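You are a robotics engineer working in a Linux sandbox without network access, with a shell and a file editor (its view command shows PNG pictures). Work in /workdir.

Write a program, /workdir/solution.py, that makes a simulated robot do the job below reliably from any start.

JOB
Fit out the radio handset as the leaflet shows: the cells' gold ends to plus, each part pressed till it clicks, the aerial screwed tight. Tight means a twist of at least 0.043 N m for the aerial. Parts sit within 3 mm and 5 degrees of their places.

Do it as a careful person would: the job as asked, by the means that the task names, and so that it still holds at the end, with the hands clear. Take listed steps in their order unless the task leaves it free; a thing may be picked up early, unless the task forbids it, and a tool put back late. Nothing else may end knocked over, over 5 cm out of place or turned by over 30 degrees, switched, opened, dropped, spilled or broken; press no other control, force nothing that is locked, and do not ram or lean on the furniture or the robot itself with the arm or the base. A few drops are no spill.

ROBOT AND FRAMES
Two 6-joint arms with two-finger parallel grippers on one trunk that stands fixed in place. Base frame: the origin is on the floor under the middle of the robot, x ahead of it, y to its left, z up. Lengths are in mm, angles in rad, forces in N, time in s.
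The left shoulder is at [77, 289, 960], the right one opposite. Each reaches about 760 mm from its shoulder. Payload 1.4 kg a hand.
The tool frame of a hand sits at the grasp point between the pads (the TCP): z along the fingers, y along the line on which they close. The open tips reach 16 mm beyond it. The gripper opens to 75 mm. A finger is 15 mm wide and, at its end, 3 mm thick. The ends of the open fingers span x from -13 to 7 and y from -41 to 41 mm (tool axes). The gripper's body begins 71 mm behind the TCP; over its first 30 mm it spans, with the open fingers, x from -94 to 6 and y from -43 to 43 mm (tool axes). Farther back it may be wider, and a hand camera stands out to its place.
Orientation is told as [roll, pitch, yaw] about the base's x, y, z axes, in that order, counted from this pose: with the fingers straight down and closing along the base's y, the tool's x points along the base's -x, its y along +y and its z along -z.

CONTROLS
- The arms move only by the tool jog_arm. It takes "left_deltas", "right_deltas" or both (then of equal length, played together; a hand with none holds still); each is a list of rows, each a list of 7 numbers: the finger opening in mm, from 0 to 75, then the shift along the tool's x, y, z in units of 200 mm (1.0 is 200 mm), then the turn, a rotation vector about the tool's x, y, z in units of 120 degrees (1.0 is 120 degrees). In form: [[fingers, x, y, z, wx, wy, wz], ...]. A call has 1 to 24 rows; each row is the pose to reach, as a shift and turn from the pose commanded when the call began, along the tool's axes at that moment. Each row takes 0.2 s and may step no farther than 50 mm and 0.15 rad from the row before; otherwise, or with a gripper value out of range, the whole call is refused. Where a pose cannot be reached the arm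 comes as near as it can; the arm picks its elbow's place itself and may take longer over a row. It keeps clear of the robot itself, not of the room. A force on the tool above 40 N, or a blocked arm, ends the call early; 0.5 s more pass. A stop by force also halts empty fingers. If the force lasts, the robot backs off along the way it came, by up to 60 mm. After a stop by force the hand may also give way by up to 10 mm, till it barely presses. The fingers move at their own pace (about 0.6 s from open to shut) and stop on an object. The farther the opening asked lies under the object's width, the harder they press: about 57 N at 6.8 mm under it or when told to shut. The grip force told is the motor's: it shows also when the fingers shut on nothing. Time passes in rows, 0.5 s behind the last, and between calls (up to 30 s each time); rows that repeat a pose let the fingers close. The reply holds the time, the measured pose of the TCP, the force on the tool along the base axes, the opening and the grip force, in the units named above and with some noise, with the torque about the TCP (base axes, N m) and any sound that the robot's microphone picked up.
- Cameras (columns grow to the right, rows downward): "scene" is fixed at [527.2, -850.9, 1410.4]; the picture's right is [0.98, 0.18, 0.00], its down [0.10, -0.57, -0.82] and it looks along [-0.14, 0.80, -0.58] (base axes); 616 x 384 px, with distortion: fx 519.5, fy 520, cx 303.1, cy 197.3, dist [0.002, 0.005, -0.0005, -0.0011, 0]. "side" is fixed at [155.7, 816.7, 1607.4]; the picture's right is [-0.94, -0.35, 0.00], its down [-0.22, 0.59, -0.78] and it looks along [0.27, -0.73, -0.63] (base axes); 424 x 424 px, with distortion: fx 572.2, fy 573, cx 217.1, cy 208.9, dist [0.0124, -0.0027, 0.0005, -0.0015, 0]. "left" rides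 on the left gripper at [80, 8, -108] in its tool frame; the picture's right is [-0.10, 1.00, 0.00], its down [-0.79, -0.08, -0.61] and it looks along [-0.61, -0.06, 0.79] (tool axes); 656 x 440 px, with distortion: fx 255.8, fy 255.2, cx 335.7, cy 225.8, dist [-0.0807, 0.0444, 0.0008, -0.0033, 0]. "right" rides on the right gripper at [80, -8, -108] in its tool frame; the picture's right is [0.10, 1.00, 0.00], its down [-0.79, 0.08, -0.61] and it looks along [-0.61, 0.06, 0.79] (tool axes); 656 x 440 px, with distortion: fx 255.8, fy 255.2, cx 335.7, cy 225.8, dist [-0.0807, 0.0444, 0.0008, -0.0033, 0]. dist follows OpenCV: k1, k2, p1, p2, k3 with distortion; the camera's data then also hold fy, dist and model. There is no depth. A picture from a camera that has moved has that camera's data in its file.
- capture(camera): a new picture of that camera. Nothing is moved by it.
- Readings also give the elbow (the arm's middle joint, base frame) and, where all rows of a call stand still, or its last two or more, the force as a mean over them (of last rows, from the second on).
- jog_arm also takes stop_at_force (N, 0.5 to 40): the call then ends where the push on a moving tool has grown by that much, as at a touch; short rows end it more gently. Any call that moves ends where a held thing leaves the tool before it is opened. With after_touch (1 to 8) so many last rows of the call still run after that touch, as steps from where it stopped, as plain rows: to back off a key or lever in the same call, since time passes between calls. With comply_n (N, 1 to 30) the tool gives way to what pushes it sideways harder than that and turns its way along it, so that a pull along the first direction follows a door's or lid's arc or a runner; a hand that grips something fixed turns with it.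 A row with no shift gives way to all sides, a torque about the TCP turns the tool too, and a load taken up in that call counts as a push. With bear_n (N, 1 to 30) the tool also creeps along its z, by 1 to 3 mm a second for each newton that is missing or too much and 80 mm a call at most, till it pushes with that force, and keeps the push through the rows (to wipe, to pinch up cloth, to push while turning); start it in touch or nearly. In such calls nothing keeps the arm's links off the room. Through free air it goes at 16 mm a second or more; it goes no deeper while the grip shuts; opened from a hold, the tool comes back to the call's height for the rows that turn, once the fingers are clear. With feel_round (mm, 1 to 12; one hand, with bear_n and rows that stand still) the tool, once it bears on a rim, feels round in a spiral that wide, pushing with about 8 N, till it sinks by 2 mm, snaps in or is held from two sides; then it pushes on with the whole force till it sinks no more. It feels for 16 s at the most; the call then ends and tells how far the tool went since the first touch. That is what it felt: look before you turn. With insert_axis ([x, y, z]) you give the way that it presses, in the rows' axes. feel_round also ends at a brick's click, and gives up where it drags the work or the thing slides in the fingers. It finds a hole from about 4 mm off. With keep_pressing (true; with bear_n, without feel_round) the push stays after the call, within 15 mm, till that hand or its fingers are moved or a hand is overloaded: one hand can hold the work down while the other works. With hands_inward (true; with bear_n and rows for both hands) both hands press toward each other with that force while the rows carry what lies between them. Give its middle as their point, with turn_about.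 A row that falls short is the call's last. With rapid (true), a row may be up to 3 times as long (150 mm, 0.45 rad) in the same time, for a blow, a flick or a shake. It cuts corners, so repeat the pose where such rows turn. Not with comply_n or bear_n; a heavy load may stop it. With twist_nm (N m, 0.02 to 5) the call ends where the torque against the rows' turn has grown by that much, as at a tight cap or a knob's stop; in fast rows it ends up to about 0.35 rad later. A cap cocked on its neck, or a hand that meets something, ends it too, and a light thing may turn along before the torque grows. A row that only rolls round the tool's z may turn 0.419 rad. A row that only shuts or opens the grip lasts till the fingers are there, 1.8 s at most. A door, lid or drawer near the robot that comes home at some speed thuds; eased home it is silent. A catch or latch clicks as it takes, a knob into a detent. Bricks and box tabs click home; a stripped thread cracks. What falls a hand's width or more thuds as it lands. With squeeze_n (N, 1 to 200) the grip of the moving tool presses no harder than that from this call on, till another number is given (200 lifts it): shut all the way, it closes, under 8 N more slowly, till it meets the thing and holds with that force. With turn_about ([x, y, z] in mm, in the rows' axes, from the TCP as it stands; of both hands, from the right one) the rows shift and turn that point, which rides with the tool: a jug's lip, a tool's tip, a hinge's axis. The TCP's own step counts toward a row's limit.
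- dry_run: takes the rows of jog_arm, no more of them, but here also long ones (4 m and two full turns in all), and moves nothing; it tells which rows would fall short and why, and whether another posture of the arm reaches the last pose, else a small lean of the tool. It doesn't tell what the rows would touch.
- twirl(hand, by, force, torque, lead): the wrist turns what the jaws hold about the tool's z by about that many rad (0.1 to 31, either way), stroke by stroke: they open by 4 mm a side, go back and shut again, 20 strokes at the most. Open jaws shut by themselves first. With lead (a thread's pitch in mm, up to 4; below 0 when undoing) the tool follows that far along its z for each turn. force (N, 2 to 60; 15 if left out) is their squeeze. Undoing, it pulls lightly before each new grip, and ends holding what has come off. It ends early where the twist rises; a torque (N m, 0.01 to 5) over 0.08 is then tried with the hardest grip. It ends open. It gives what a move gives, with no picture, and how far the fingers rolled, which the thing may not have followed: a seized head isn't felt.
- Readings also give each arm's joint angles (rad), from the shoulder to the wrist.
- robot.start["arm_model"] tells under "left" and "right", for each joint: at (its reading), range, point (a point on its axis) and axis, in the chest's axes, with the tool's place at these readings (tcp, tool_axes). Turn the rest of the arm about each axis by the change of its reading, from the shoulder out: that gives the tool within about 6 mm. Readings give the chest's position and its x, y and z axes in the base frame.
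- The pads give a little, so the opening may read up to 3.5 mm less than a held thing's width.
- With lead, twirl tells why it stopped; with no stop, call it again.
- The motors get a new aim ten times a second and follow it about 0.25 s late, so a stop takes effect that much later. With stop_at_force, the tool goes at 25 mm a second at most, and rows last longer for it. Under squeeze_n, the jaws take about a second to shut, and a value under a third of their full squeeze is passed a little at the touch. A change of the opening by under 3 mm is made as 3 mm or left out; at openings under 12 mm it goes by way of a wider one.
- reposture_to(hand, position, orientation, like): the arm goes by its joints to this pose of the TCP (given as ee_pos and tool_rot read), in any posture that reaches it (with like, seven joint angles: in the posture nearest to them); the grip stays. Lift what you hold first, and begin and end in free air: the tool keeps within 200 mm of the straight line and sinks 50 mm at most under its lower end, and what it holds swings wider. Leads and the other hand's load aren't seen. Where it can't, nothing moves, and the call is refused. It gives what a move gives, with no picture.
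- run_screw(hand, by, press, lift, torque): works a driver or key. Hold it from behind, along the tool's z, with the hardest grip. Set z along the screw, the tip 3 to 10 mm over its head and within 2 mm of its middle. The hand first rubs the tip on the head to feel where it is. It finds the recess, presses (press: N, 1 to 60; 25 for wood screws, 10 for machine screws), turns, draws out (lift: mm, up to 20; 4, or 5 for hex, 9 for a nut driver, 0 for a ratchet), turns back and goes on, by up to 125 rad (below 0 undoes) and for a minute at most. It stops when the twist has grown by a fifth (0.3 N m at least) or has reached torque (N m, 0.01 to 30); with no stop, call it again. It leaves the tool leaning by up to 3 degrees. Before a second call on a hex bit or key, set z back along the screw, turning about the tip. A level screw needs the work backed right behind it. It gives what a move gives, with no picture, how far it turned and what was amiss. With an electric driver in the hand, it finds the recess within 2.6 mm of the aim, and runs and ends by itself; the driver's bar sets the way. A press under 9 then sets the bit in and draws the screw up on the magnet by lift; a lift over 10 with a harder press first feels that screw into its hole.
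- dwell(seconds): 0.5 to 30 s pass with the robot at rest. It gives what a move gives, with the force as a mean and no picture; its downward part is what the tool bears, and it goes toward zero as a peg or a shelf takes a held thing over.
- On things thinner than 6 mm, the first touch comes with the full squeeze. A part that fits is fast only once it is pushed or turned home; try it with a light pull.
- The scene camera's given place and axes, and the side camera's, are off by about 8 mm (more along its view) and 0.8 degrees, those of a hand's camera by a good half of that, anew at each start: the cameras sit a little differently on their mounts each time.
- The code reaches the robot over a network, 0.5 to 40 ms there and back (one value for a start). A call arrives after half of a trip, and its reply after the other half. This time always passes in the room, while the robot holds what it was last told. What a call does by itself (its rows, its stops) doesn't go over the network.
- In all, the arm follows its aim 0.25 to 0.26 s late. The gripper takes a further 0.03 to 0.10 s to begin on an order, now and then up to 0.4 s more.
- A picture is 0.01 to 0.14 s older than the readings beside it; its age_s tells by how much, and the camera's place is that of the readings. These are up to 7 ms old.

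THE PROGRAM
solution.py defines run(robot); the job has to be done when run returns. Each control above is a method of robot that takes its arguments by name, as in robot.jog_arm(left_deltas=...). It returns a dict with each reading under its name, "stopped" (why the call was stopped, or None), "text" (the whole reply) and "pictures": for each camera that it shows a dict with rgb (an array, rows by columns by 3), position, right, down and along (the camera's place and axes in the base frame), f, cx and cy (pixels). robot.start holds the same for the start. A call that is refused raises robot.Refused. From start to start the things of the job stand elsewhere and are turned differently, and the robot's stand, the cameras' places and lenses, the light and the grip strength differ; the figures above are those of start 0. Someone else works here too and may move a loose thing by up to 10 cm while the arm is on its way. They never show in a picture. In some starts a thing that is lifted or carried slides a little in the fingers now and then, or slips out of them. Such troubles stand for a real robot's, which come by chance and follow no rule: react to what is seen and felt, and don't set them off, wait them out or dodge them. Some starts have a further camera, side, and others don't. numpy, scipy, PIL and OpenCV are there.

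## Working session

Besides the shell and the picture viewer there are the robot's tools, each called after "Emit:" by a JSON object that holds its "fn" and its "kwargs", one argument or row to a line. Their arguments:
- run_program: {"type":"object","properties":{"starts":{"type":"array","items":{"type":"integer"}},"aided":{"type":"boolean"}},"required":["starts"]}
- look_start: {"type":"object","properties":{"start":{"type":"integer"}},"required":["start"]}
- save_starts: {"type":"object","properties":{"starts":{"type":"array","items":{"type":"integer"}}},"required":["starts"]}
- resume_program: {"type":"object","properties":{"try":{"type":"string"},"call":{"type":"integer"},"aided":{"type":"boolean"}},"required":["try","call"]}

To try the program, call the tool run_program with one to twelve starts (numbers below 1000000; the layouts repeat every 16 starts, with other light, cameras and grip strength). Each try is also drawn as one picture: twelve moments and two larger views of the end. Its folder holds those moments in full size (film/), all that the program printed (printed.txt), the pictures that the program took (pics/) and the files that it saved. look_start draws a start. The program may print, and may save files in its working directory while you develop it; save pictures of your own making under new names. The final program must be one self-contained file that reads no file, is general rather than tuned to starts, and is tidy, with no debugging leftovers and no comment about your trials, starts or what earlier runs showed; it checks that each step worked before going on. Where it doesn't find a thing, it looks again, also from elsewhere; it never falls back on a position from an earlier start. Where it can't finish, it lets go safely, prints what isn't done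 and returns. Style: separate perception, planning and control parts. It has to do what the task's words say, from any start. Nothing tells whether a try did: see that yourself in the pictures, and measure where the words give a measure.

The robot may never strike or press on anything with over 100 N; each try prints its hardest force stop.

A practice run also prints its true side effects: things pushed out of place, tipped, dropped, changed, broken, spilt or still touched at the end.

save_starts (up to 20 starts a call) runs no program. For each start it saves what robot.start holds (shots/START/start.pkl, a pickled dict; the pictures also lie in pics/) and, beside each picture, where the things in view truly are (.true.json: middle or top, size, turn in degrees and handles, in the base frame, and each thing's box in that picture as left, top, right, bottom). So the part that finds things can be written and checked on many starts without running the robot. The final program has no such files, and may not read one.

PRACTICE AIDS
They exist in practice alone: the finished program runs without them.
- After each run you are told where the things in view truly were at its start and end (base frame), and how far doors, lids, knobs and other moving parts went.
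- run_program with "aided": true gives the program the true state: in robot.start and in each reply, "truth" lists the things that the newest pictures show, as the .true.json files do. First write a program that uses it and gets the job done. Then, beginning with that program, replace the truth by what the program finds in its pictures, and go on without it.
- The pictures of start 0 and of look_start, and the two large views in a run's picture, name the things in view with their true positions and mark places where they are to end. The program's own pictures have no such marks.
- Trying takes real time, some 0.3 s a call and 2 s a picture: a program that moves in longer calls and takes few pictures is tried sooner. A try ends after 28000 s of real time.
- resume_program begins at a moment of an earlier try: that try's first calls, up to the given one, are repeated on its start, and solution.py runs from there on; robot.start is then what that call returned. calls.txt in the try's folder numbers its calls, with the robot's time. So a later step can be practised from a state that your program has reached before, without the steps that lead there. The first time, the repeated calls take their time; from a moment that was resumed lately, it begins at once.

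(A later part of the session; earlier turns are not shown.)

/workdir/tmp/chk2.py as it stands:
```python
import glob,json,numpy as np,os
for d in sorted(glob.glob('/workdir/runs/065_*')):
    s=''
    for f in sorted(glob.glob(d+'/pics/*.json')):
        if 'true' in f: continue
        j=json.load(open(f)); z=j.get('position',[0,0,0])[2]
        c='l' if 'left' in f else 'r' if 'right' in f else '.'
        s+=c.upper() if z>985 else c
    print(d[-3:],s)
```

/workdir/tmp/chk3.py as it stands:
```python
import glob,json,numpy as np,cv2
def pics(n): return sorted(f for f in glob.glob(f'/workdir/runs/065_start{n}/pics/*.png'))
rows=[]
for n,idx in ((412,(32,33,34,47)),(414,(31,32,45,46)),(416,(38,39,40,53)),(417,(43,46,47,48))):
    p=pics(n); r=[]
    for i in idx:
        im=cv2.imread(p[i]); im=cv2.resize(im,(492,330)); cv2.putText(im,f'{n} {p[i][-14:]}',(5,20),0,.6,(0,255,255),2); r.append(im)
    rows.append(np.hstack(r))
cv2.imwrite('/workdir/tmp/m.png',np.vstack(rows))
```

View /workdir/tmp/m.png

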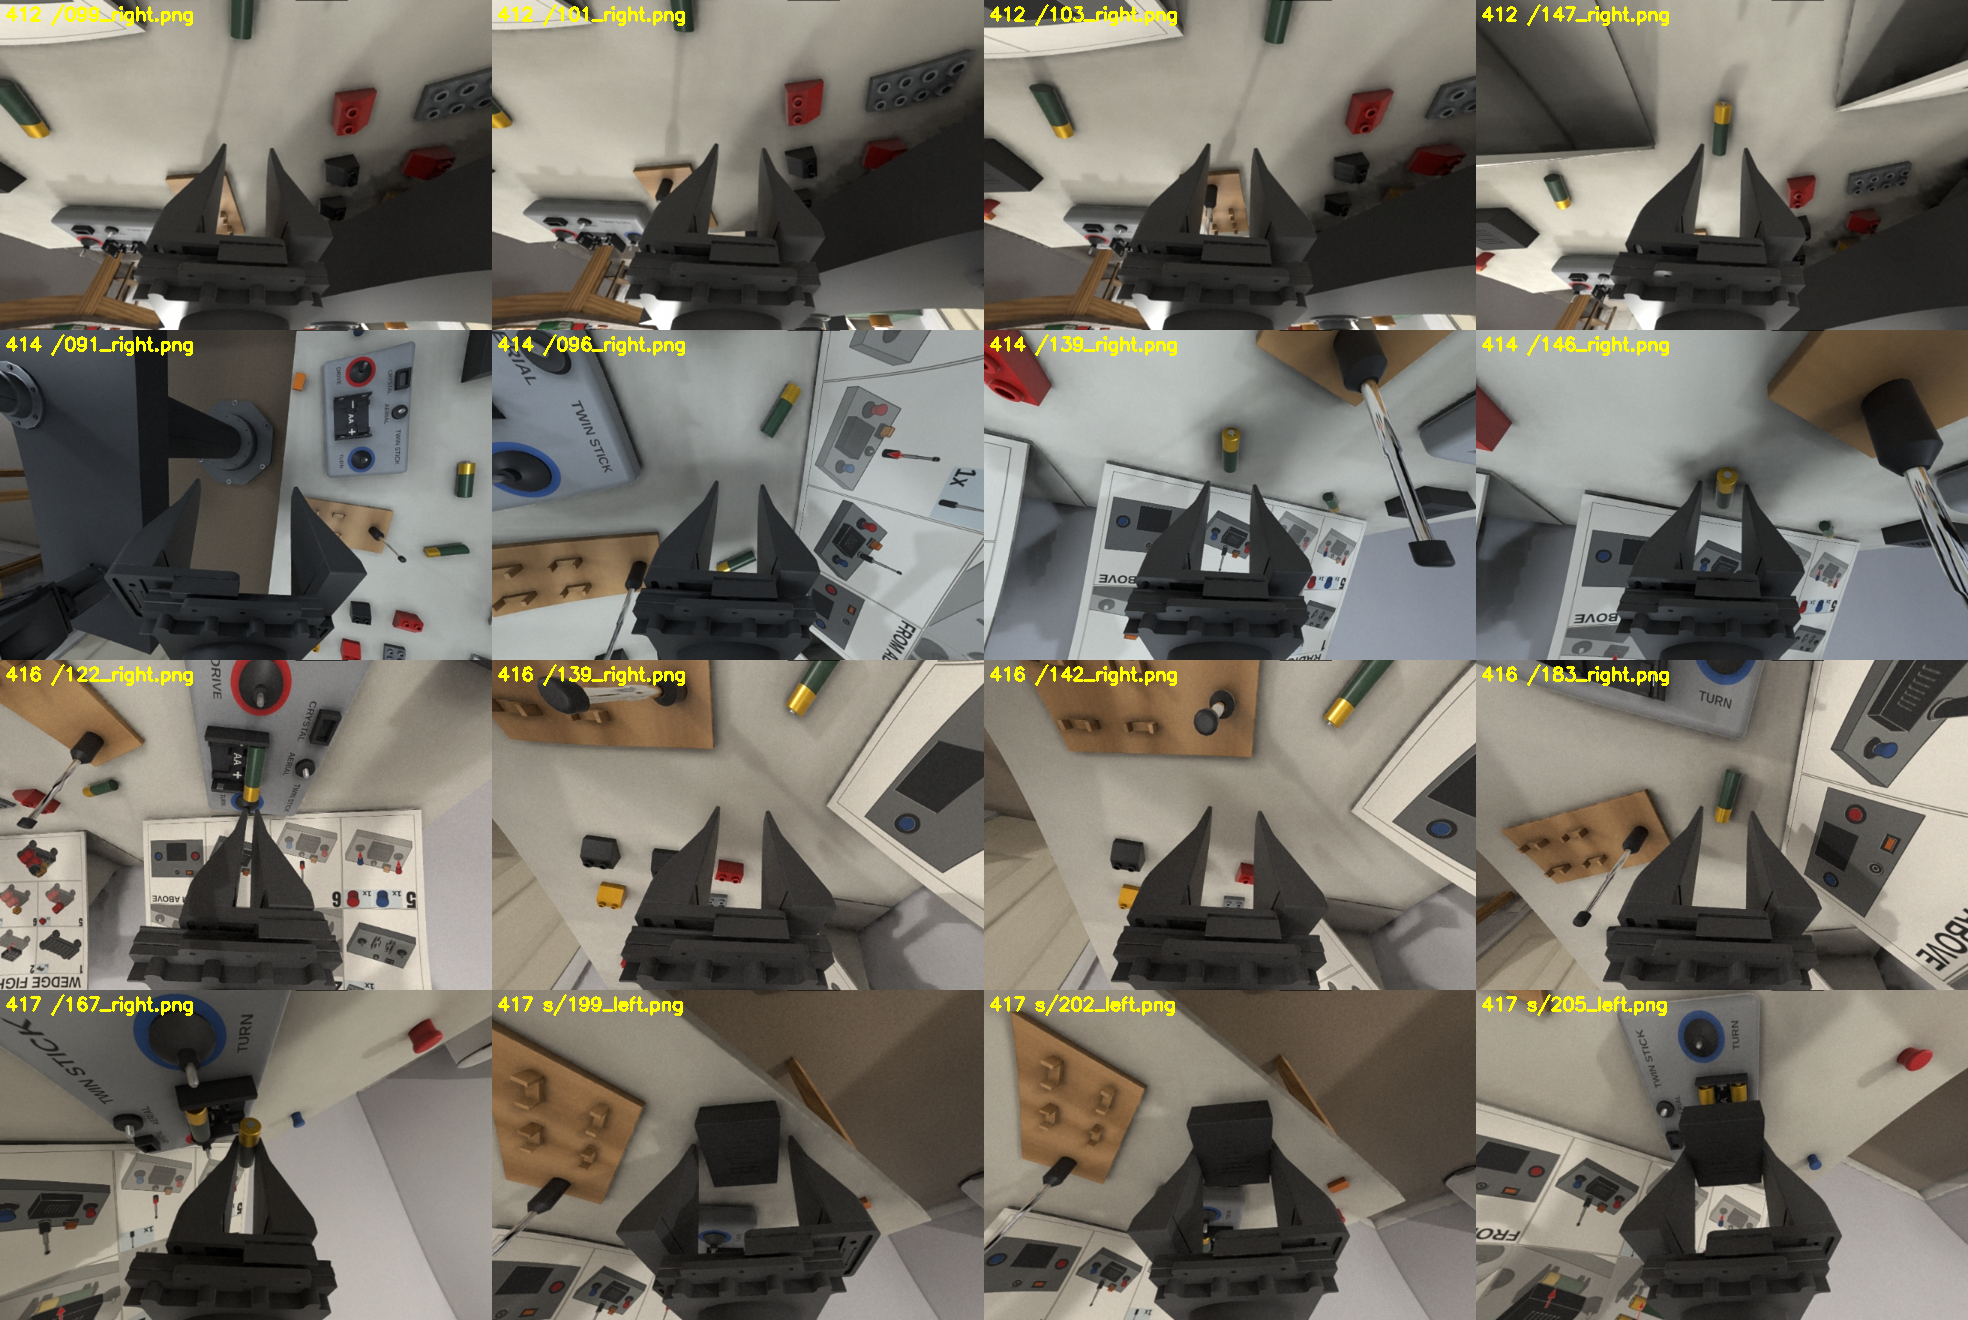

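Emit:
{"fn": "run_program", "kwargs": {
  "starts": [420,421,422,423,424,425,428,429,433,435]
}}

```text
start 420: the program ran to its end; ended at 1266 s after 616 calls; force stops 0; side effects: none; picture: runs/066_start420/film.png
truly, at the start (base frame, mm): radio handset middle [479.0, -11.0, 767.0], turned 2.0 degrees; green cell middle [612.0, -224.0, 747.0], turned 29.0 degrees; green cell middle [464.0, -132.0, 747.0], turned -8.0 degrees; cell cover middle [570.0, 140.0, 752.0], turned 147.0 degrees; crystal middle [433.0, 95.0, 744.0], turned 85.0 degrees; red stick knob middle [495.0, 205.0, 750.0], turned 173.0 degrees; blue stick knob middle [660.0, 227.0, 750.0], turned -169.0 degrees; aerial middle [527.0, -192.0, 798.0], turned -97.0 degrees; yellow two-by-two sloped brick middle [455.0, -415.0, 752.0], turned 87.0 degrees; black two-by-two sloped brick middle [455.0, -325.0, 752.0], turned 94.0 degrees; red two-by-two sloped brick middle [530.0, -415.0, 752.0], turned 92.0 degrees; toy wheel middle [535.0, -511.0, 754.0], turned to 0.0 degrees (shut 0.0, open 360.0); black two-by-two sloped brick middle [530.0, -325.0, 752.0], turned 97.0 degrees; toy wheel middle [535.0, -609.0, 754.0], turned to 0.0 degrees (shut 0.0, open 360.0); dark grey wheeled base middle [575.0, -560.0, 758.0], turned -90.0 degrees; cell holder middle [475.0, -186.0, 750.0], turned -97.0 degrees
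truly, at the end (base frame, mm): radio handset middle [481.0, -15.0, 767.0], turned 1.0 degrees; green cell middle [482.0, -51.0, 781.0], turned 1.0 degrees; green cell middle [482.0, -21.0, 781.0], turned 1.0 degrees; cell cover middle [482.0, -36.0, 782.0], turned -179.0 degrees; crystal middle [441.0, 25.0, 782.0], turned 1.0 degrees; red stick knob middle [422.0, -24.0, 794.0], turned 152.0 degrees; blue stick knob middle [542.0, -22.0, 794.0], turned 164.0 degrees; aerial middle [481.0, 25.0, 825.0], turned -14.0 degrees; black two-by-two sloped brick middle [455.0, -325.0, 752.0], turned 94.0 degrees; yellow two-by-two sloped brick middle [455.0, -415.0, 752.0], turned 87.0 degrees; cell holder middle [473.0, -187.0, 750.0], turned -98.0 degrees; black two-by-two sloped brick middle [530.0, -325.0, 752.0], turned 97.0 degrees; red two-by-two sloped brick middle [530.0, -415.0, 752.0], turned 92.0 degrees; red two-by-two sloped brick middle [605.0, -325.0, 752.0], turned -90.0 degrees; toy wheel middle [535.0, -511.0, 754.0], turned to 0.0 degrees (shut 0.0, open 360.0)
truly, parts that move: toy wheel turns from 0 (shut) to 360 (open) degrees: 0 at the start, 0 to 0 on the way, 0 at the end; toy wheel turns from 0 (shut) to 360 (open) degrees: 0 at the start, 0 to 0 on the way, 0 at the end; toy wheel turns from 0 (shut) to 360 (open) degrees: 0 at the start, 0 to 0 on the way, 0 at the end
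The handset is fitted out.

start 421: the program ran to its end; ended at 996 s after 487 calls; force stops 0; side effects: none; picture: runs/066_start421/film.png
truly, at the start (base frame, mm): radio handset middle [522.0, -74.0, 767.0], turned 138.0 degrees; green cell middle [580.0, -223.0, 747.0], turned 60.0 degrees; green cell middle [495.0, 74.0, 747.0], turned 86.0 degrees; cell cover middle [351.0, -141.0, 752.0], turned -96.0 degrees; crystal middle [367.0, 20.0, 744.0], turned -94.0 degrees; red stick knob middle [351.0, -52.0, 750.0], turned 26.0 degrees; blue stick knob middle [434.0, 84.0, 750.0], turned 114.0 degrees; aerial middle [497.0, -245.0, 798.0], turned -76.0 degrees; cell holder middle [446.0, -258.0, 750.0], turned -76.0 degrees; black two-by-two sloped brick middle [405.0, -425.0, 752.0], turned 94.0 degrees; black two-by-two sloped brick middle [480.0, -425.0, 752.0], turned 97.0 degrees; red two-by-two sloped brick middle [555.0, -425.0, 752.0], turned -90.0 degrees; yellow two-by-two sloped brick middle [405.0, -515.0, 752.0], turned 87.0 degrees
truly, at the end (base frame, mm): radio handset middle [520.0, -73.0, 767.0], turned 139.0 degrees; green cell middle [543.0, -46.0, 781.0], turned 137.0 degrees; green cell middle [524.0, -69.0, 781.0], turned 138.0 degrees; cell cover middle [534.0, -57.0, 782.0], turned -41.0 degrees; crystal middle [523.0, -130.0, 782.0], turned 138.0 degrees; red stick knob middle [570.0, -106.0, 794.0], turned 52.0 degrees; blue stick knob middle [480.0, -28.0, 794.0], turned 130.0 degrees; aerial middle [494.0, -103.0, 825.0], turned 11.0 degrees; black two-by-two sloped brick middle [405.0, -425.0, 752.0], turned 94.0 degrees; cell holder middle [444.0, -258.0, 750.0], turned -75.0 degrees; black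 two-by-two sloped brick middle [480.0, -425.0, 752.0], turned 97.0 degrees; yellow two-by-two sloped brick middle [405.0, -515.0, 752.0], turned 87.0 degrees; red two-by-two sloped brick middle [555.0, -425.0, 752.0], turned -90.0 degrees; red two-by-two sloped brick middle [480.0, -515.0, 752.0], turned 92.0 degrees
The handset is fitted out.

start 422: the program ran to its end; ended at 1151 s after 555 calls; force stops 0; side effects: none; picture: runs/066_start422/film.png
truly, at the start (base frame, mm): radio handset middle [530.0, 129.0, 767.0], turned 90.0 degrees; green cell middle [696.0, -34.0, 747.0], turned -13.0 degrees; green cell middle [519.0, -234.0, 747.0], turned 137.0 degrees; cell cover middle [680.0, 84.0, 752.0], turned 71.0 degrees; crystal middle [442.0, 65.0, 744.0], turned -10.0 degrees; red stick knob middle [435.0, 198.0, 750.0], turned 172.0 degrees; blue stick knob middle [491.0, -165.0, 750.0], turned 108.0 degrees; aerial middle [591.0, -49.0, 798.0], turned -81.0 degrees; cell holder middle [539.0, -57.0, 750.0], turned -81.0 degrees; black two-by-two sloped brick middle [505.0, -325.0, 752.0], turned 94.0 degrees; black two-by-two sloped brick middle [580.0, -325.0, 752.0], turned 97.0 degrees; yellow two-by-two sloped brick middle [505.0, -415.0, 752.0], turned 87.0 degrees
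truly, at the end (base frame, mm): radio handset middle [529.0, 128.0, 767.0], turned 91.0 degrees; green cell middle [565.0, 129.0, 781.0], turned 89.0 degrees; green cell middle [535.0, 128.0, 781.0], turned 92.0 degrees; cell cover middle [550.0, 129.0, 782.0], turned 91.0 degrees; crystal middle [488.0, 88.0, 782.0], turned -90.0 degrees; red stick knob middle [538.0, 68.0, 794.0], turned -2.0 degrees; blue stick knob middle [536.0, 188.0, 794.0], turned 119.0 degrees; aerial middle [489.0, 128.0, 825.0], turned -5.0 degrees; black two-by-two sloped brick middle [505.0, -325.0, 752.0], turned 94.0 degrees; yellow two-by-two sloped brick middle [505.0, -415.0, 752.0], turned 87.0 degrees; black two-by-two sloped brick middle [580.0, -325.0, 752.0], turned 97.0 degrees; red two-by-two sloped brick middle [580.0, -415.0, 752.0], turned 92.0 degrees
truly, parts that move: toy wheel turns from 0 (shut) to 360 (open) degrees: 0 at the start, 0 to 0 on the way, 0 at the end
The handset is fitted out.

start 423: the program ran to its end; ended at 1060 s after 505 calls; force stops 0; side effects: none; picture: runs/066_start423/film.png
truly, at the start (base frame, mm): radio handset middle [473.0, 34.0, 767.0], turned -89.0 degrees; green cell middle [571.0, -97.0, 747.0], turned 107.0 degrees; green cell middle [590.0, -185.0, 747.0], turned 145.0 degrees; cell cover middle [594.0, 117.0, 752.0], turned -159.0 degrees; crystal middle [519.0, 188.0, 744.0], turned -29.0 degrees; red stick knob middle [392.0, 255.0, 750.0], turned -147.0 degrees; blue stick knob middle [430.0, 161.0, 750.0], turned -45.0 degrees; aerial middle [525.0, -133.0, 798.0], turned -90.0 degrees; yellow two-by-two sloped brick middle [455.0, -365.0, 752.0], turned 87.0 degrees; black two-by-two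 sloped brick middle [455.0, -275.0, 752.0], turned 94.0 degrees; toy wheel middle [535.0, -461.0, 754.0], turned to 0.0 degrees (shut 0.0, open 360.0); red two-by-two sloped brick middle [530.0, -365.0, 752.0], turned 92.0 degrees; toy wheel middle [535.0, -559.0, 754.0], turned to 0.0 degrees (shut 0.0, open 360.0); dark grey wheeled base middle [575.0, -510.0, 758.0], turned -90.0 degrees; black two-by-two sloped brick middle [530.0, -275.0, 752.0], turned 97.0 degrees; black two-by-four brick middle [530.0, -655.0, 752.0], turned -96.0 degrees
truly, at the end (base frame, mm): radio handset middle [473.0, 32.0, 767.0], turned -90.0 degrees; green cell middle [467.0, 32.0, 781.0], turned -88.0 degrees; green cell middle [437.0, 32.0, 782.0], turned -87.0 degrees; cell cover middle [452.0, 32.0, 782.0], turned 90.0 degrees; crystal middle [514.0, 72.0, 782.0], turned 89.0 degrees; red stick knob middle [465.0, 92.0, 794.0], turned -18.0 degrees; blue stick knob middle [465.0, -28.0, 794.0], turned -36.0 degrees; aerial middle [513.0, 32.0, 825.0], turned 5.0 degrees; black two-by-two sloped brick middle [455.0, -275.0, 752.0], turned 94.0 degrees; yellow two-by-two sloped brick middle [455.0, -365.0, 752.0], turned 87.0 degrees; black two-by-two sloped brick middle [530.0, -275.0, 752.0], turned 97.0 degrees; red two-by-two sloped brick middle [530.0, -365.0, 752.0], turned 92.0 degrees; cell holder middle [471.0, -133.0, 750.0], turned -90.0 degrees; toy wheel middle [535.0, -461.0, 754.0], turned to 0.0 degrees (shut 0.0, open 360.0); red two-by-two sloped brick middle [605.0, -275.0, 752.0], turned -90.0 degrees
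truly, parts that move: toy wheel turns from 0 (shut) to 360 (open) degrees: 0 at the start, 0 to 0 on the way, 0 at the end; toy wheel turns from 0 (shut) to 360 (open) degrees: 0 at the start, 0 to 0 on the way, 0 at the end; toy wheel turns from 0 (shut) to 360 (open) degrees: 0 at the start, 0 to 0 on the way, 0 at the end
The handset is fitted out.

start 424: the program ran to its end; ended at 1120 s after 547 calls; force stops 0; side effects: none; picture: runs/066_start424/film.png
truly, at the start (base frame, mm): radio handset middle [433.0, 53.0, 767.0], turned -86.0 degrees; green cell middle [618.0, 7.0, 747.0], turned 82.0 degrees; green cell middle [599.0, 83.0, 747.0], turned -134.0 degrees; cell cover middle [386.0, 208.0, 752.0], turned 85.0 degrees; crystal middle [485.0, 185.0, 744.0], turned 42.0 degrees; red stick knob middle [549.0, -35.0, 750.0], turned -169.0 degrees; blue stick knob middle [523.0, 110.0, 750.0], turned -114.0 degrees; aerial middle [471.0, -90.0, 798.0], turned -90.0 degrees; cell holder middle [419.0, -90.0, 750.0], turned -90.0 degrees; black two-by-two sloped brick middle [405.0, -275.0, 752.0], turned 94.0 degrees; black two-by-two sloped brick middle [480.0, -275.0, 752.0], turned 97.0 degrees; yellow two-by-two sloped brick middle [405.0, -365.0, 752.0], turned 87.0 degrees; red two-by-two sloped brick middle [555.0, -275.0, 752.0], turned -90.0 degrees; red two-by-two sloped brick middle [480.0, -365.0, 752.0], turned 92.0 degrees
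truly, at the end (base frame, mm): radio handset middle [432.0, 55.0, 767.0], turned -86.0 degrees; green cell middle [396.0, 52.0, 781.0], turned -87.0 degrees; green cell middle [426.0, 54.0, 781.0], turned -87.0 degrees; cell cover middle [411.0, 53.0, 782.0], turned 94.0 degrees; crystal middle [470.0, 98.0, 782.0], turned -86.0 degrees; red stick knob middle [420.0, 114.0, 794.0], turned -132.0 degrees; blue stick knob middle [428.0, -6.0, 794.0], turned -123.0 degrees; aerial middle [472.0, 58.0, 825.0], turned -8.0 degrees; black two-by-two sloped brick middle [405.0, -275.0, 752.0], turned 94.0 degrees; yellow two-by-two sloped brick middle [405.0, -365.0, 752.0], turned 87.0 degrees; black two-by-two sloped brick middle [480.0, -275.0, 752.0], turned 97.0 degrees; red two-by-two sloped brick middle [480.0, -365.0, 752.0], turned 92.0 degrees; toy wheel middle [485.0, -461.0, 754.0], turned to 0.0 degrees (shut 0.0, open 360.0); red two-by-two sloped brick middle [555.0, -275.0, 752.0], turned -90.0 degrees; grey two-by-four building plate middle [555.0, -365.0, 745.0], turned -82.0 degrees; cell holder middle [419.0, -90.0, 750.0], turned -90.0 degrees
truly, parts that move: toy wheel turns from 0 (shut) to 360 (open) degrees: 0 at the start, 0 to 0 on the way, 0 at the end; toy wheel turns from 0 (shut) to 360 (open) degrees: 0 at the start, 0 to 0 on the way, 0 at the end; toy wheel turns from 0 (shut) to 360 (open) degrees: 0 at the start, 0 to 0 on the way, 0 at the end
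The handset is fitted out.

start 425: the program ran to its end; ended at 1054 s after 509 calls; force stops 0; side effects: none; picture: runs/066_start425/film.png
truly, at the start (base frame, mm): radio handset middle [490.0, -35.0, 767.0], turned -174.0 degrees; green cell middle [617.0, -245.0, 747.0], turned -139.0 degrees; green cell middle [413.0, -303.0, 747.0], turned 174.0 degrees; cell cover middle [612.0, 108.0, 752.0], turned 169.0 degrees; crystal middle [484.0, 147.0, 744.0], turned 34.0 degrees; red stick knob middle [398.0, 132.0, 750.0], turned -85.0 degrees; blue stick knob middle [507.0, 77.0, 750.0], turned -156.0 degrees; aerial middle [639.0, -173.0, 798.0], turned -89.0 degrees; black two-by-two sloped brick middle [455.0, -375.0, 752.0], turned 94.0 degrees; cell holder middle [587.0, -174.0, 750.0], turned -89.0 degrees; black two-by-two sloped brick middle [530.0, -375.0, 752.0], turned 97.0 degrees; yellow two-by-two sloped brick middle [455.0, -465.0, 752.0], turned 87.0 degrees
truly, at the end (base frame, mm): radio handset middle [490.0, -36.0, 767.0], turned -174.0 degrees; green cell middle [486.0, 0.0, 781.0], turned -175.0 degrees; green cell middle [489.0, -30.0, 781.0], turned -175.0 degrees; cell cover middle [487.0, -15.0, 782.0], turned -174.0 degrees; crystal middle [534.0, -72.0, 782.0], turned 6.0 degrees; red stick knob middle [548.0, -21.0, 794.0], turned -34.0 degrees; blue stick knob middle [429.0, -35.0, 794.0], turned 12.0 degrees; aerial middle [494.0, -76.0, 825.0], turned -31.0 degrees; black two-by-two sloped brick middle [455.0, -375.0, 752.0], turned 94.0 degrees; yellow two-by-two sloped brick middle [455.0, -465.0, 752.0], turned 87.0 degrees; black two-by-two sloped brick middle [530.0, -375.0, 752.0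], turned 97.0 degrees; red two-by-two sloped brick middle [530.0, -465.0, 752.0], turned 92.0 degrees; red two-by-two sloped brick middle [605.0, -375.0, 752.0], turned -90.0 degrees
truly, parts that move: toy wheel turns from 0 (shut) to 360 (open) degrees: 0 at the start, 0 to 0 on the way, 0 at the end
The handset is fitted out.

start 428: the program ran to its end; ended at 1044 s after 507 calls; force stops 0; side effects: none; picture: runs/066_start428/film.png
truly, at the start (base frame, mm): radio handset middle [345.0, 84.0, 767.0], turned -147.0 degrees; green cell middle [466.0, -95.0, 747.0], turned 112.0 degrees; green cell middle [300.0, -202.0, 747.0], turned -60.0 degrees; cell cover middle [521.0, 26.0, 752.0], turned -53.0 degrees; crystal middle [550.0, 187.0, 744.0], turned -166.0 degrees; red stick knob middle [538.0, 143.0, 750.0], turned 30.0 degrees; blue stick knob middle [620.0, 81.0, 750.0], turned 153.0 degrees; aerial middle [293.0, -89.0, 798.0], turned -137.0 degrees; cell holder middle [257.0, -51.0, 750.0], turned -137.0 degrees; black two-by-two sloped brick middle [180.0, -216.0, 752.0], turned 52.0 degrees; red two-by-two sloped brick middle [233.0, -269.0, 752.0], turned -135.0 degrees; leaflet middle [614.0, -150.0, 873.0], turned -137.0 degrees; red two-by-two sloped brick middle [117.0, -279.0, 752.0], turned 47.0 degrees
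truly, at the end (base frame, mm): radio handset middle [345.0, 82.0, 767.0], turned -145.0 degrees; green cell middle [325.0, 112.0, 782.0], turned -149.0 degrees; green cell middle [342.0, 87.0, 781.0], turned -147.0 degrees; cell cover middle [333.0, 100.0, 782.0], turned 35.0 degrees; crystal middle [401.0, 71.0, 782.0], turned 35.0 degrees; red stick knob middle [390.0, 123.0, 794.0], turned 136.0 degrees; blue stick knob middle [291.0, 55.0, 794.0], turned 67.0 degrees; aerial middle [368.0, 50.0, 825.0], turned -50.0 degrees; red two-by-two sloped brick middle [233.0, -269.0, 752.0], turned -135.0 degrees; grey two-by-four building plate middle [170.0, -332.0, 745.0], turned -127.0 degrees; black two-by-two sloped brick middle [180.0, -216.0, 752.0], turned 52.0 degrees; leaflet middle [201.0, -568.0, 873.0], turned -135.0 degrees; red two-by-two sloped brick middle [117.0, -279.0, 752.0], turned 47.0 degrees; black two-by-two sloped brick middle [127.0, -163.0, 752.0], turned 49.0 degrees; leaflet middle [614.0, -150.0, 873.0], turned -137.0 degrees; cell holder middle [256.0, -50.0, 750.0], turned -137.0 degrees
truly, parts that move: toy wheel turns from 0 (shut) to 360 (open) degrees: 0 at the start, 0 to 0 on the way, 0 at the end
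The handset is fitted out.

start 429: the program ran to its end; ended at 1145 s after 569 calls; force stops 0; side effects: none; picture: runs/066_start429/film.png
truly, at the start (base frame, mm): radio handset middle [455.0, 110.0, 767.0], turned -90.0 degrees; green cell middle [595.0, -16.0, 747.0], turned 80.0 degrees; green cell middle [382.0, -3.0, 747.0], turned -161.0 degrees; cell cover middle [575.0, 86.0, 752.0], turned -170.0 degrees; crystal middle [347.0, 275.0, 744.0], turned 98.0 degrees; red stick knob middle [498.0, 254.0, 750.0], turned -41.0 degrees; blue stick knob middle [342.0, 68.0, 750.0], turned -90.0 degrees; aerial middle [514.0, -124.0, 798.0], turned -112.0 degrees; cell holder middle [466.0, -105.0, 750.0], turned -112.0 degrees; black two-by-two sloped brick middle [405.0, -225.0, 752.0], turned 94.0 degrees; black two-by-two sloped brick middle [480.0, -225.0, 752.0], turned 97.0 degrees; yellow two-by-two sloped brick middle [405.0, -315.0, 752.0], turned 87.0 degrees; red two-by-two sloped brick middle [555.0, -225.0, 752.0], turned -90.0 degrees; red two-by-two sloped brick middle [480.0, -315.0, 752.0], turned 92.0 degrees
truly, at the end (base frame, mm): radio handset middle [455.0, 110.0, 767.0], turned -90.0 degrees; green cell middle [419.0, 110.0, 781.0], turned -92.0 degrees; green cell middle [449.0, 110.0, 781.0], turned -90.0 degrees; cell cover middle [434.0, 110.0, 782.0], turned 90.0 degrees; crystal middle [496.0, 150.0, 782.0], turned 90.0 degrees; red stick knob middle [447.0, 170.0, 794.0], turned -33.0 degrees; blue stick knob middle [447.0, 50.0, 794.0], turned -129.0 degrees; aerial middle [495.0, 110.0, 825.0], turned -49.0 degrees; yellow two-by-two sloped brick middle [405.0, -315.0, 752.0], turned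 87.0 degrees; black two-by-two sloped brick middle [405.0, -225.0, 752.0], turned 94.0 degrees; red two-by-two sloped brick middle [480.0, -315.0, 752.0], turned 92.0 degrees; black two-by-two sloped brick middle [480.0, -225.0, 752.0], turned 97.0 degrees; toy wheel middle [485.0, -411.0, 754.0], turned to 0.0 degrees (shut 0.0, open 360.0); dark grey wheeled base middle [525.0, -460.0, 758.0], turned -90.0 degrees; grey two-by-four building plate middle [555.0, -315.0, 745.0], turned -82.0 degrees; red two-by-two sloped brick middle [555.0, -225.0, 752.0], turned -90.0 degrees
truly, parts that move: toy wheel turns from 0 (shut) to 360 (open) degrees: 0 at the start, 0 to 0 on the way, 0 at the end; toy wheel turns from 0 (shut) to 360 (open) degrees: 0 at the start, 0 to 0 on the way, 0 at the end; toy wheel turns from 0 (shut) to 360 (open) degrees: 0 at the start, 0 to 0 on the way, 0 at the end; toy wheel turns from 0 (shut) to 360 (open) degrees: 0 at the start, 0 to 0 on the way, 0 at the end; toy wheel turns from 0 (shut) to 360 (open) degrees: 0 at the start, 0 to 0 on the way, 0 at the end
The handset is fitted out.

start 433: the program ran to its end; ended at 982 s after 477 calls; force stops 0; side effects: none; picture: runs/066_start433/film.png
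truly, at the start (base frame, mm): radio handset middle [522.0, 122.0, 767.0], turned -148.0 degrees; green cell middle [470.0, -12.0, 752.0], turned -93.0 degrees; green cell middle [447.0, -125.0, 747.0], turned 16.0 degrees; cell cover middle [352.0, 49.0, 752.0], turned 43.0 degrees; crystal middle [346.0, 222.0, 744.0], turned -102.0 degrees; red stick knob middle [389.0, 289.0, 750.0], turned 104.0 degrees; blue stick knob middle [544.0, 309.0, 750.0], turned 7.0 degrees; aerial middle [492.0, -62.0, 798.0], turned -90.0 degrees; yellow two-by-two sloped brick middle [405.0, -315.0, 752.0], turned 87.0 degrees; toy wheel middle [485.0, -411.0, 754.0], turned to 0.0 degrees (shut 0.0, open 360.0); red two-by-two sloped brick middle [480.0, -315.0, 752.0], turned 92.0 degrees; black two-by-two sloped brick middle [405.0, -225.0, 752.0], turned 94.0 degrees; toy wheel middle [485.0, -509.0, 754.0], turned to 0.0 degrees (shut 0.0, open 360.0); dark grey wheeled base middle [525.0, -460.0, 758.0], turned -90.0 degrees; black two-by-two sloped brick middle [480.0, -225.0, 752.0], turned 97.0 degrees; toy wheel middle [565.0, -411.0, 754.0], turned to 0.0 degrees (shut 0.0, open 360.0)
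truly, at the end (base frame, mm): radio handset middle [521.0, 123.0, 767.0], turned -148.0 degrees; green cell middle [517.0, 128.0, 781.0], turned -147.0 degrees; cell cover middle [509.0, 140.0, 782.0], turned 32.0 degrees; crystal middle [576.0, 109.0, 782.0], turned -148.0 degrees; red stick knob middle [567.0, 161.0, 794.0], turned -90.0 degrees; blue stick knob middle [466.0, 97.0, 794.0], turned -23.0 degrees; aerial middle [542.0, 89.0, 825.0], turned -20.0 degrees; yellow two-by-two sloped brick middle [405.0, -315.0, 752.0], turned 87.0 degrees; black two-by-two sloped brick middle [405.0, -225.0, 752.0], turned 94.0 degrees; red two-by-two sloped brick middle [480.0, -315.0, 752.0], turned 92.0 degrees; black two-by-two sloped brick middle [480.0, -225.0, 752.0], turned 97.0 degrees; toy wheel middle [485.0, -411.0, 754.0], turned to 0.0 degrees (shut 0.0, open 360.0); dark grey wheeled base middle [525.0, -460.0, 758.0], turned -90.0 degrees; grey two-by-four building plate middle [555.0, -315.0, 745.0], turned -82.0 degrees; red two-by-two sloped brick middle [555.0, -225.0, 752.0], turned -90.0 degrees; toy wheel middle [485.0, -509.0, 754.0], turned to 0.0 degrees (shut 0.0, open 360.0)
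truly, parts that move: toy wheel turns from 0 (shut) to 360 (open) degrees: 0 at the start, 0 to 0 on the way, 0 at the end; toy wheel turns from 0 (shut) to 360 (open) degrees: 0 at the start, 0 to 0 on the way, 0 at the end; toy wheel turns from 0 (shut) to 360 (open) degrees: 0 at the start, 0 to 0 on the way, 0 at the end; toy wheel turns from 0 (shut) to 360 (open) degrees: 0 at the start, 0 to 0 on the way, 0 at the end
The handset is fitted out.

start 435: the program ran to its end; ended at 1139 s after 558 calls; force stops 0; side effects: none; picture: runs/066_start435/film.png
truly, at the start (base frame, mm): radio handset middle [481.0, 114.0, 767.0], turned 8.0 degrees; green cell middle [631.0, -17.0, 747.0], turned 33.0 degrees; green cell middle [500.0, -134.0, 747.0], turned -143.0 degrees; cell cover middle [609.0, 294.0, 752.0], turned 11.0 degrees; crystal middle [394.0, 237.0, 744.0], turned 71.0 degrees; red stick knob middle [559.0, 220.0, 750.0], turned 79.0 degrees; blue stick knob middle [655.0, 172.0, 750.0], turned 148.0 degrees; aerial middle [523.0, -34.0, 798.0], turned -77.0 degrees; yellow two-by-two sloped brick middle [455.0, -315.0, 752.0], turned 87.0 degrees; toy wheel middle [535.0, -411.0, 754.0], turned to 0.0 degrees (shut 0.0, open 360.0); black two-by-two sloped brick middle [455.0, -225.0, 752.0], turned 94.0 degrees; toy wheel middle [535.0, -509.0, 754.0], turned to 0.0 degrees (shut 0.0, open 360.0); red two-by-two sloped brick middle [530.0, -315.0, 752.0], turned 92.0 degrees; dark grey wheeled base middle [575.0, -460.0, 758.0], turned -90.0 degrees; black two-by-four brick middle [530.0, -605.0, 752.0], turned -96.0 degrees; black two-by-two sloped brick middle [530.0, -225.0, 752.0], turned 97.0 degrees
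truly, at the end (base frame, mm): radio handset middle [483.0, 114.0, 767.0], turned 8.0 degrees; green cell middle [488.0, 78.0, 781.0], turned 7.0 degrees; green cell middle [484.0, 108.0, 781.0], turned 7.0 degrees; cell cover middle [486.0, 93.0, 782.0], turned 8.0 degrees; crystal middle [438.0, 148.0, 782.0], turned -172.0 degrees; red stick knob middle [425.0, 97.0, 794.0], turned -136.0 degrees; blue stick knob middle [544.0, 114.0, 794.0], turned 130.0 degrees; aerial middle [477.0, 153.0, 825.0], turned -10.0 degrees; yellow two-by-two sloped brick middle [455.0, -315.0, 752.0], turned 87.0 degrees; black two-by-two sloped brick middle [455.0, -225.0, 752.0], turned 94.0 degrees; red two-by-two sloped brick middle [530.0, -315.0, 752.0], turned 92.0 degrees; black two-by-two sloped brick middle [530.0, -225.0, 752.0], turned 97.0 degrees; toy wheel middle [535.0, -411.0, 754.0], turned to 0.0 degrees (shut 0.0, open 360.0); dark grey wheeled base middle [575.0, -460.0, 758.0], turned -90.0 degrees; toy wheel middle [535.0, -509.0, 754.0], turned to 0.0 degrees (shut 0.0, open 360.0); grey two-by-four building plate middle [605.0, -315.0, 745.0], turned -82.0 degrees
truly, parts that move: toy wheel turns from 0 (shut) to 360 (open) degrees: 0 at the start, 0 to 0 on the way, 0 at the end; toy wheel turns from 0 (shut) to 360 (open) degrees: 0 at the start, 0 to 0 on the way, 0 at the end; toy wheel turns from 0 (shut) to 360 (open) degrees: 0 at the start, 0 to 0 on the way, 0 at the end
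The handset is fitted out.
```

```bash
cd /workdir && python3 - <<'E'
import re
s=open('tmp/chk.py').read()
new='''D={420:((481,-15,1),[(482,-21,781,1),(482,-51,781,1)],(482,-36,782,-179),(441,25,782,1),(422,-24,794),(542,-22,794),(481,25,825)),
421:((520,-73,139),[(524,-69,781,138),(543,-46,781,137)],(534,-57,782,-41),(523,-130,782,138),(570,-106,794),(480,-28,794),(494,-103,825)),
422:((529,128,91),[(535,128,781,92),(565,129,781,89)],(550,129,782,91),(488,88,782,-90),(538,68,794),(536,188,794),(489,128,825)),
423:((473,32,-90),[(467,32,781,-88),(437,32,782,-87)],(452,32,782,90),(514,72,782,89),(465,92,794),(465,-28,794),(513,32,825)),
424:((432,55,-86),[(426,54,781,-87),(396,52,781,-87)],(411,53,782,94),(470,98,782,-86),(420,114,794),(428,-6,794),(472,58,825)),
425:((490,-36,-174),[(489,-30,781,-175),(486,0,781,-175)],(487,-15,782,-174),(534,-72,782,6),(548,-21,794),(429,-35,794),(494,-76,825)),
428:((345,82,-145),[(342,87,781,-147),(325,112,782,-149)],(333,100,782,35),(401,71,782,35),(390,123,794),(291,55,794),(368,50,825)),
429:((455,110,-90),[(449,110,781,-90),(419,110,781,-92)],(434,110,782,90),(496,150,782,90),(447,170,794),(447,50,794),(495,110,825)),
433:((521,123,-148),[],(509,140,782,32),(576,109,782,-148),(567,161,794),(466,97,794),(542,89,825)),
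435:((483,114,8),[(484,108,781,7),(488,78,781,7)],(486,93,782,8),(438,148,782,-172),(425,97,794),(544,114,794),(477,153,825))}
'''
exec(s[:s.index('D={')]+new+s[s.index('S=[('):])
E
sed -i 's/065_/066_/' tmp/chk2.py; python3 tmp/chk2.py; cmp solution.py runs/066_start420/solution.py && cmp solution.py runs/065_start410/solution.py && echo same; head -16 solution.py; grep -n -i 'open(\|truth\|pickle\|imwrite\|sleep\|start [0-9]\|trial\|debug' solution.py; grep -n '^# [A-Z]' solution.py; python3 -m pyflakes solution.py 2>&1 | head
```

```text
420 [1.2 0.7 0.6 0.8 0.9 0.9 0.7] [0, 0, 0, 0]
421 [0.4 0.8 0.3 0.3 0.6 0.4 0.3] [-1, -2, 0, -1]
422 [0.2 0.7 0.6 1.  0.2 0.1 0.7] [1, -2, 0, -1]
423 [0.3 0.3 0.  0.  0.  0.  0. ] [2, 3, 0, -1]
424 [0.9 0.8 0.5 0.3 0.3 0.6 0.2] [-1, -1, 0, 0]
425 [0.7 0.6 0.8 0.6 1.1 0.8 0.3] [-1, -1, 0, 0]
428 [0.2 0.5 0.8 0.5 0.4 0.9 0.8] [-2, -4, 0, 0]
429 [0.3 0.3 0.  0.  0.  0.  0. ] [0, -2, 0, 0]
433 [1.2 0.8 0.9 1.  0.2] [0, 0]
435 [0.5 0.4 0.2 1.1 0.8 0.6 0.7] [-1, -1, 0, 0]
420 LR..RRRRRRLLLLLLlLLlLLlLRrRrrRRRrrrRRRRRRLLLLLLrrrrrrrrrrrrrrllllllrrrrrrrrrrllllllllllllllllrrrrrrrllllllllllllllll
421 LR..RRRRRRLLLLLLLLlllLlLRRRrRRRrlllllllrrrrrrrrrrrrllllrrrrrrrrrrrlllllrrrrrrrrrrrrrrrrrrrrr
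422 LR..RRRRRRLLLLLLLLlLLlLLRRrrrRRRrrrrlllllllllllllllllllllLLLLLLRRRRRRllllllllllllllllllllllllllrrrrrllllllllllllllll
423 LR..RRRRRRLLLLLLLllLLlLLRRrRRrRRrrrrrrrrrlrrrrrlllllllllllllllllllllllllllllrrrrrllllllllllllllll
424 LR..RRRRRRLLLLLLLllLlLlLRrRrrRrRlllllllllllllllllllllllllllllllrrrrrrrrlllllrrrrrrrllllllllllllllll
425 LR..RRRRRRLLLLLLlLLlLLlLRRRrrRRRrrrrrrrrrrrllllllllllrrrrrrrlllllllllllllllrrrrrrrrrrrrrrrrrrrrr
428 LR..RRRRRRLLLLLLLllLlLLLRRRrrRRrrrrrrlllllllllllllllllllllLlllllllllllllllllllllrrrrrrrrrrrrrrrr
429 LR..RRRRRRLLLLLLLllLLlLLRRrRRrRRllllllrrrrRRRRRRLLLLLLllllllllllllllllllllllllllllllllllllllrrrrrllllllllllllllll
433 LR..RRRRRRLLLLLLLLLllLLLRRRrrRRRllllllllrrrrrlllllllllllllllllllllllllllllllllllllllllllllllll
435 LR..RRRRRRLLLLLLLlLLllLLRRrRRrRRrrrrlllllllrrrrrllllllllllllllllllllllllllllllllllllllllllllllllllllllll
same
"""Fits out the radio handset: two cells, cover, crystal, two stick knobs, aerial."""
import collections
import contextlib
import copy
import functools
import itertools
import operator

import cv2
import numpy as np
from scipy import linalg, ndimage, optimize
from scipy.spatial.transform import Rotation


# ======================================================================================
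# Geometry and kinematics. Poses are 4 x 4 matrices in mm; most helpers take batches.
16:# Geometry and kinematics. Poses are 4 x 4 matrices in mm; most helpers take batches.
183:# Perception: pictures
326:# Perception: the handset. Its frame lies on the table under its middle, with x toward the
489:# Perception: outlines of the parts
598:# Perception: the hand's own shape, in the tool's frame
622:# Perception: where the hands truly are
760:# Perception: the loose parts. A part's frame lies at its middle, turned like the handset's
989:# Perception: what else stands on the table
1085:# Planning: where to look from
1139:# Planning: the things on the table, and how near the arm comes to them
1404:# Planning: how to hold a part, and by way of which resting places it gets to its seat
1719:# Control: one arm
1949:# Control: getting about, and keeping track of the table
2138:# Control: the steps of the job
python3.13: No module named pyflakes
```

```bash
cd /workdir && sed -i 's/065_/066_/; s/for n,idx in .*/for n,idx in ((420,(32,33,34,47)),(422,(54,55,56,69)),(429,(40,41,54,55)),(433,(44,47,48,49))):/' tmp/chk3.py && python3 tmp/chk3.py
```

```text
(no output)
```

View /workdir/tmp/m.png

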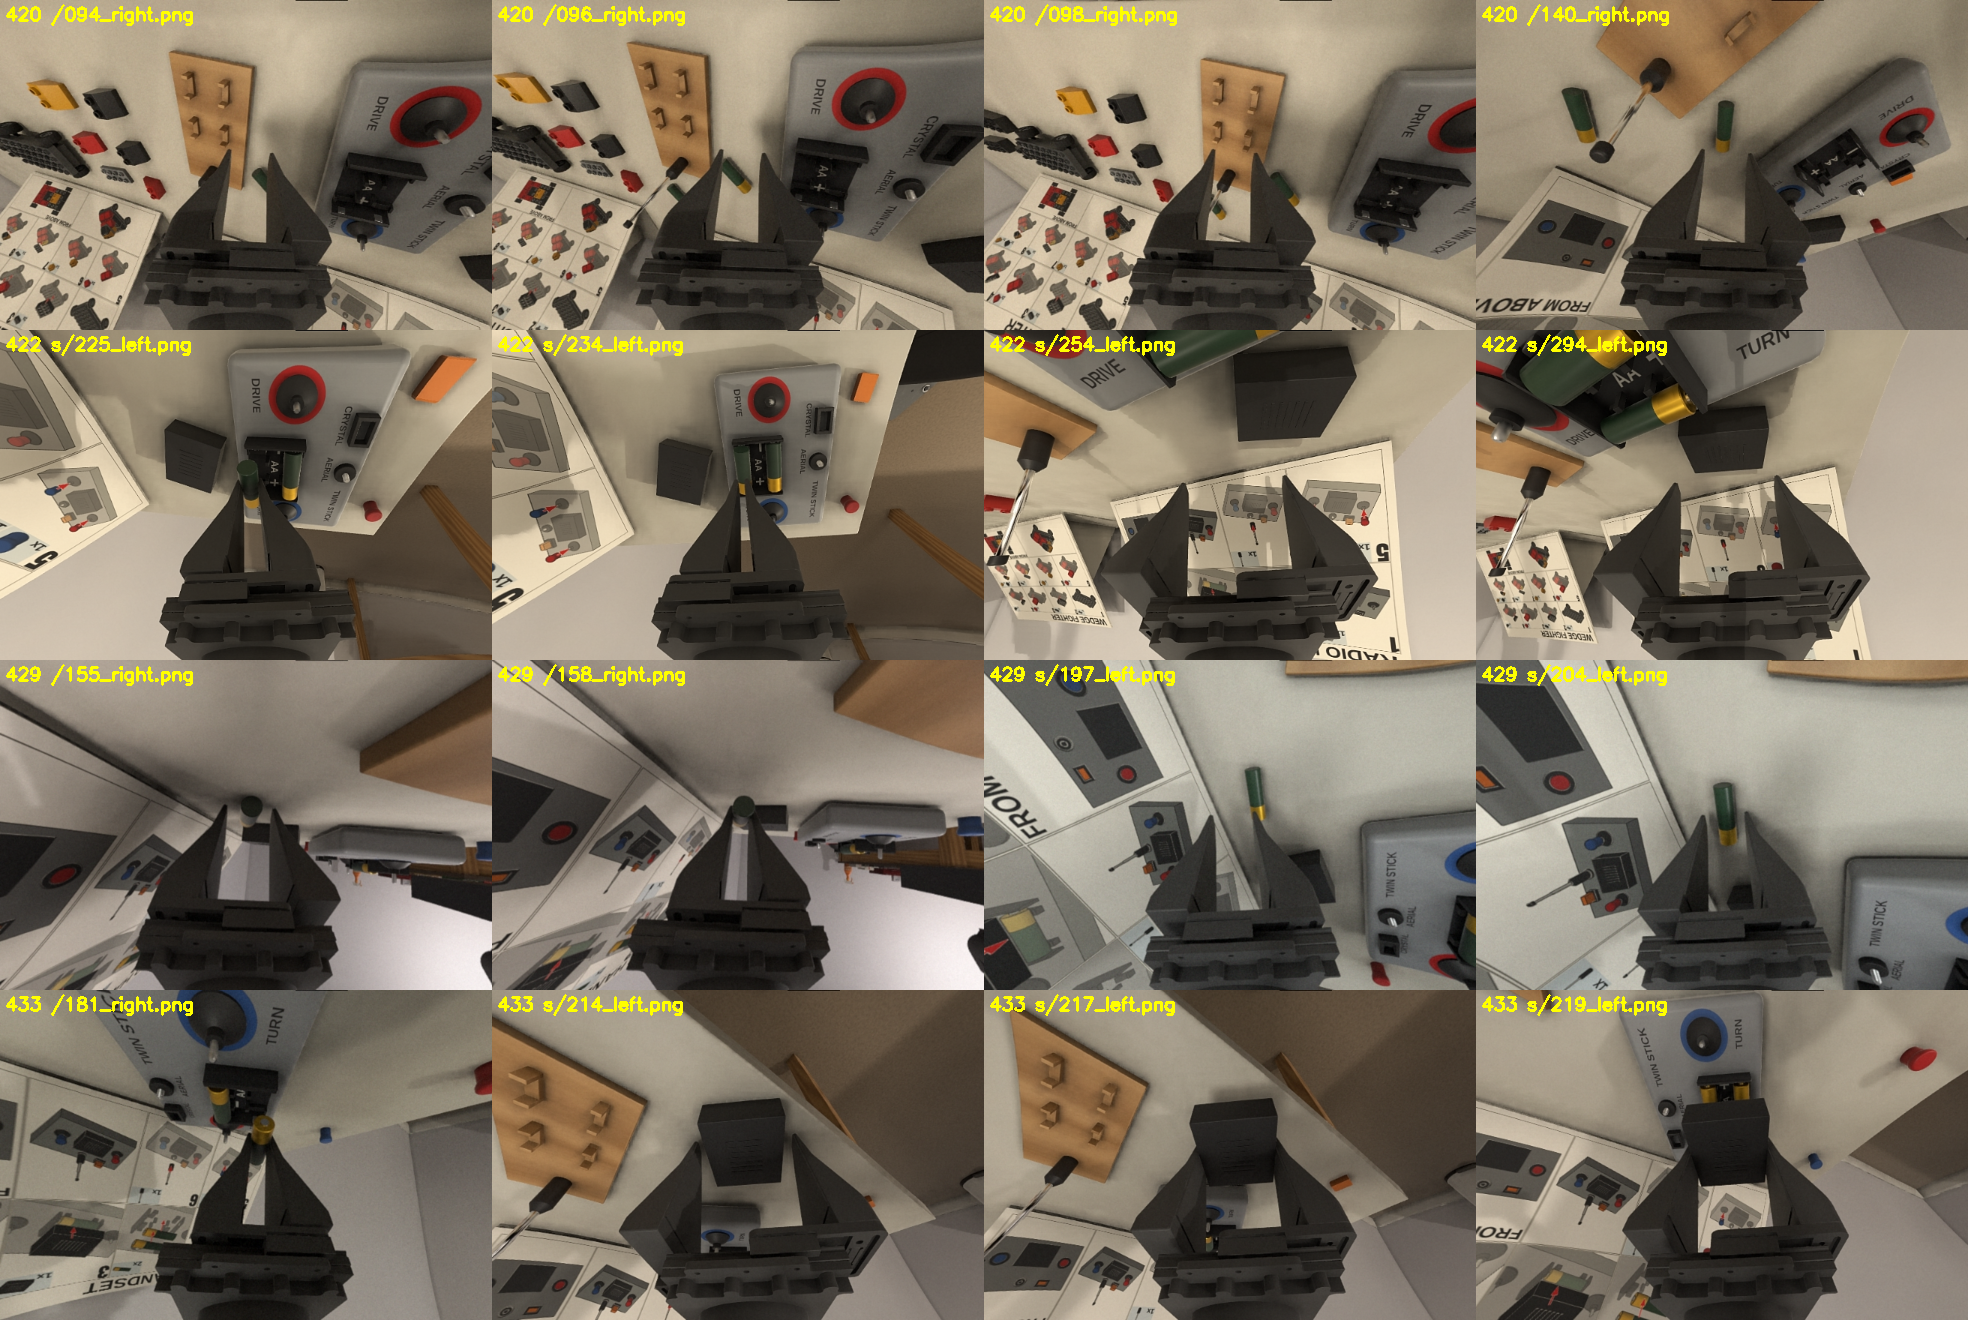

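```bash
cd /workdir && sed -n 142,170p runs/066_start429/calls.txt; ls runs/066_start429/pics | grep png | sed -n 38,45p; python3 - <<'E'
import glob,cv2,numpy as np
p=sorted(glob.glob('/workdir/runs/066_start429/pics/*.png'))
ims=[]
for i in range(38,44):
    im=cv2.imread(p[i]); cv2.putText(im,p[i][-13:],(5,20),0,.6,(0,255,255),2); ims.append(im)
cv2.imwrite('/workdir/tmp/m.png',np.vstack([np.hstack(ims[:3]),np.hstack(ims[3:])]))
E
```

```text
142 306.8 s capture
143 309.5 s jog_arm
144 309.5 s capture
145 311.2 s jog_arm
146 311.2 s capture
147 313.5 s jog_arm
148 313.5 s capture
149 315.7 s jog_arm
150 319.0 s jog_arm
151 322.4 s jog_arm
152 324.7 s jog_arm
153 324.7 s capture
154 327.0 s jog_arm
155 327.0 s capture
156 328.8 s jog_arm
157 328.8 s capture
158 331.5 s jog_arm
159 331.5 s capture
160 333.2 s jog_arm
161 333.2 s capture
162 335.5 s jog_arm
163 335.5 s capture
164 337.6 s jog_arm
165 353.7 s jog_arm
166 353.7 s capture
167 354.4 s reposture_to
168 356.9 s jog_arm
169 359.4 s jog_arm
170 361.9 s jog_arm
121_left.png
146_right.png
153_right.png
155_right.png
158_right.png
166_right.png
168_right.png
170_right.png
```

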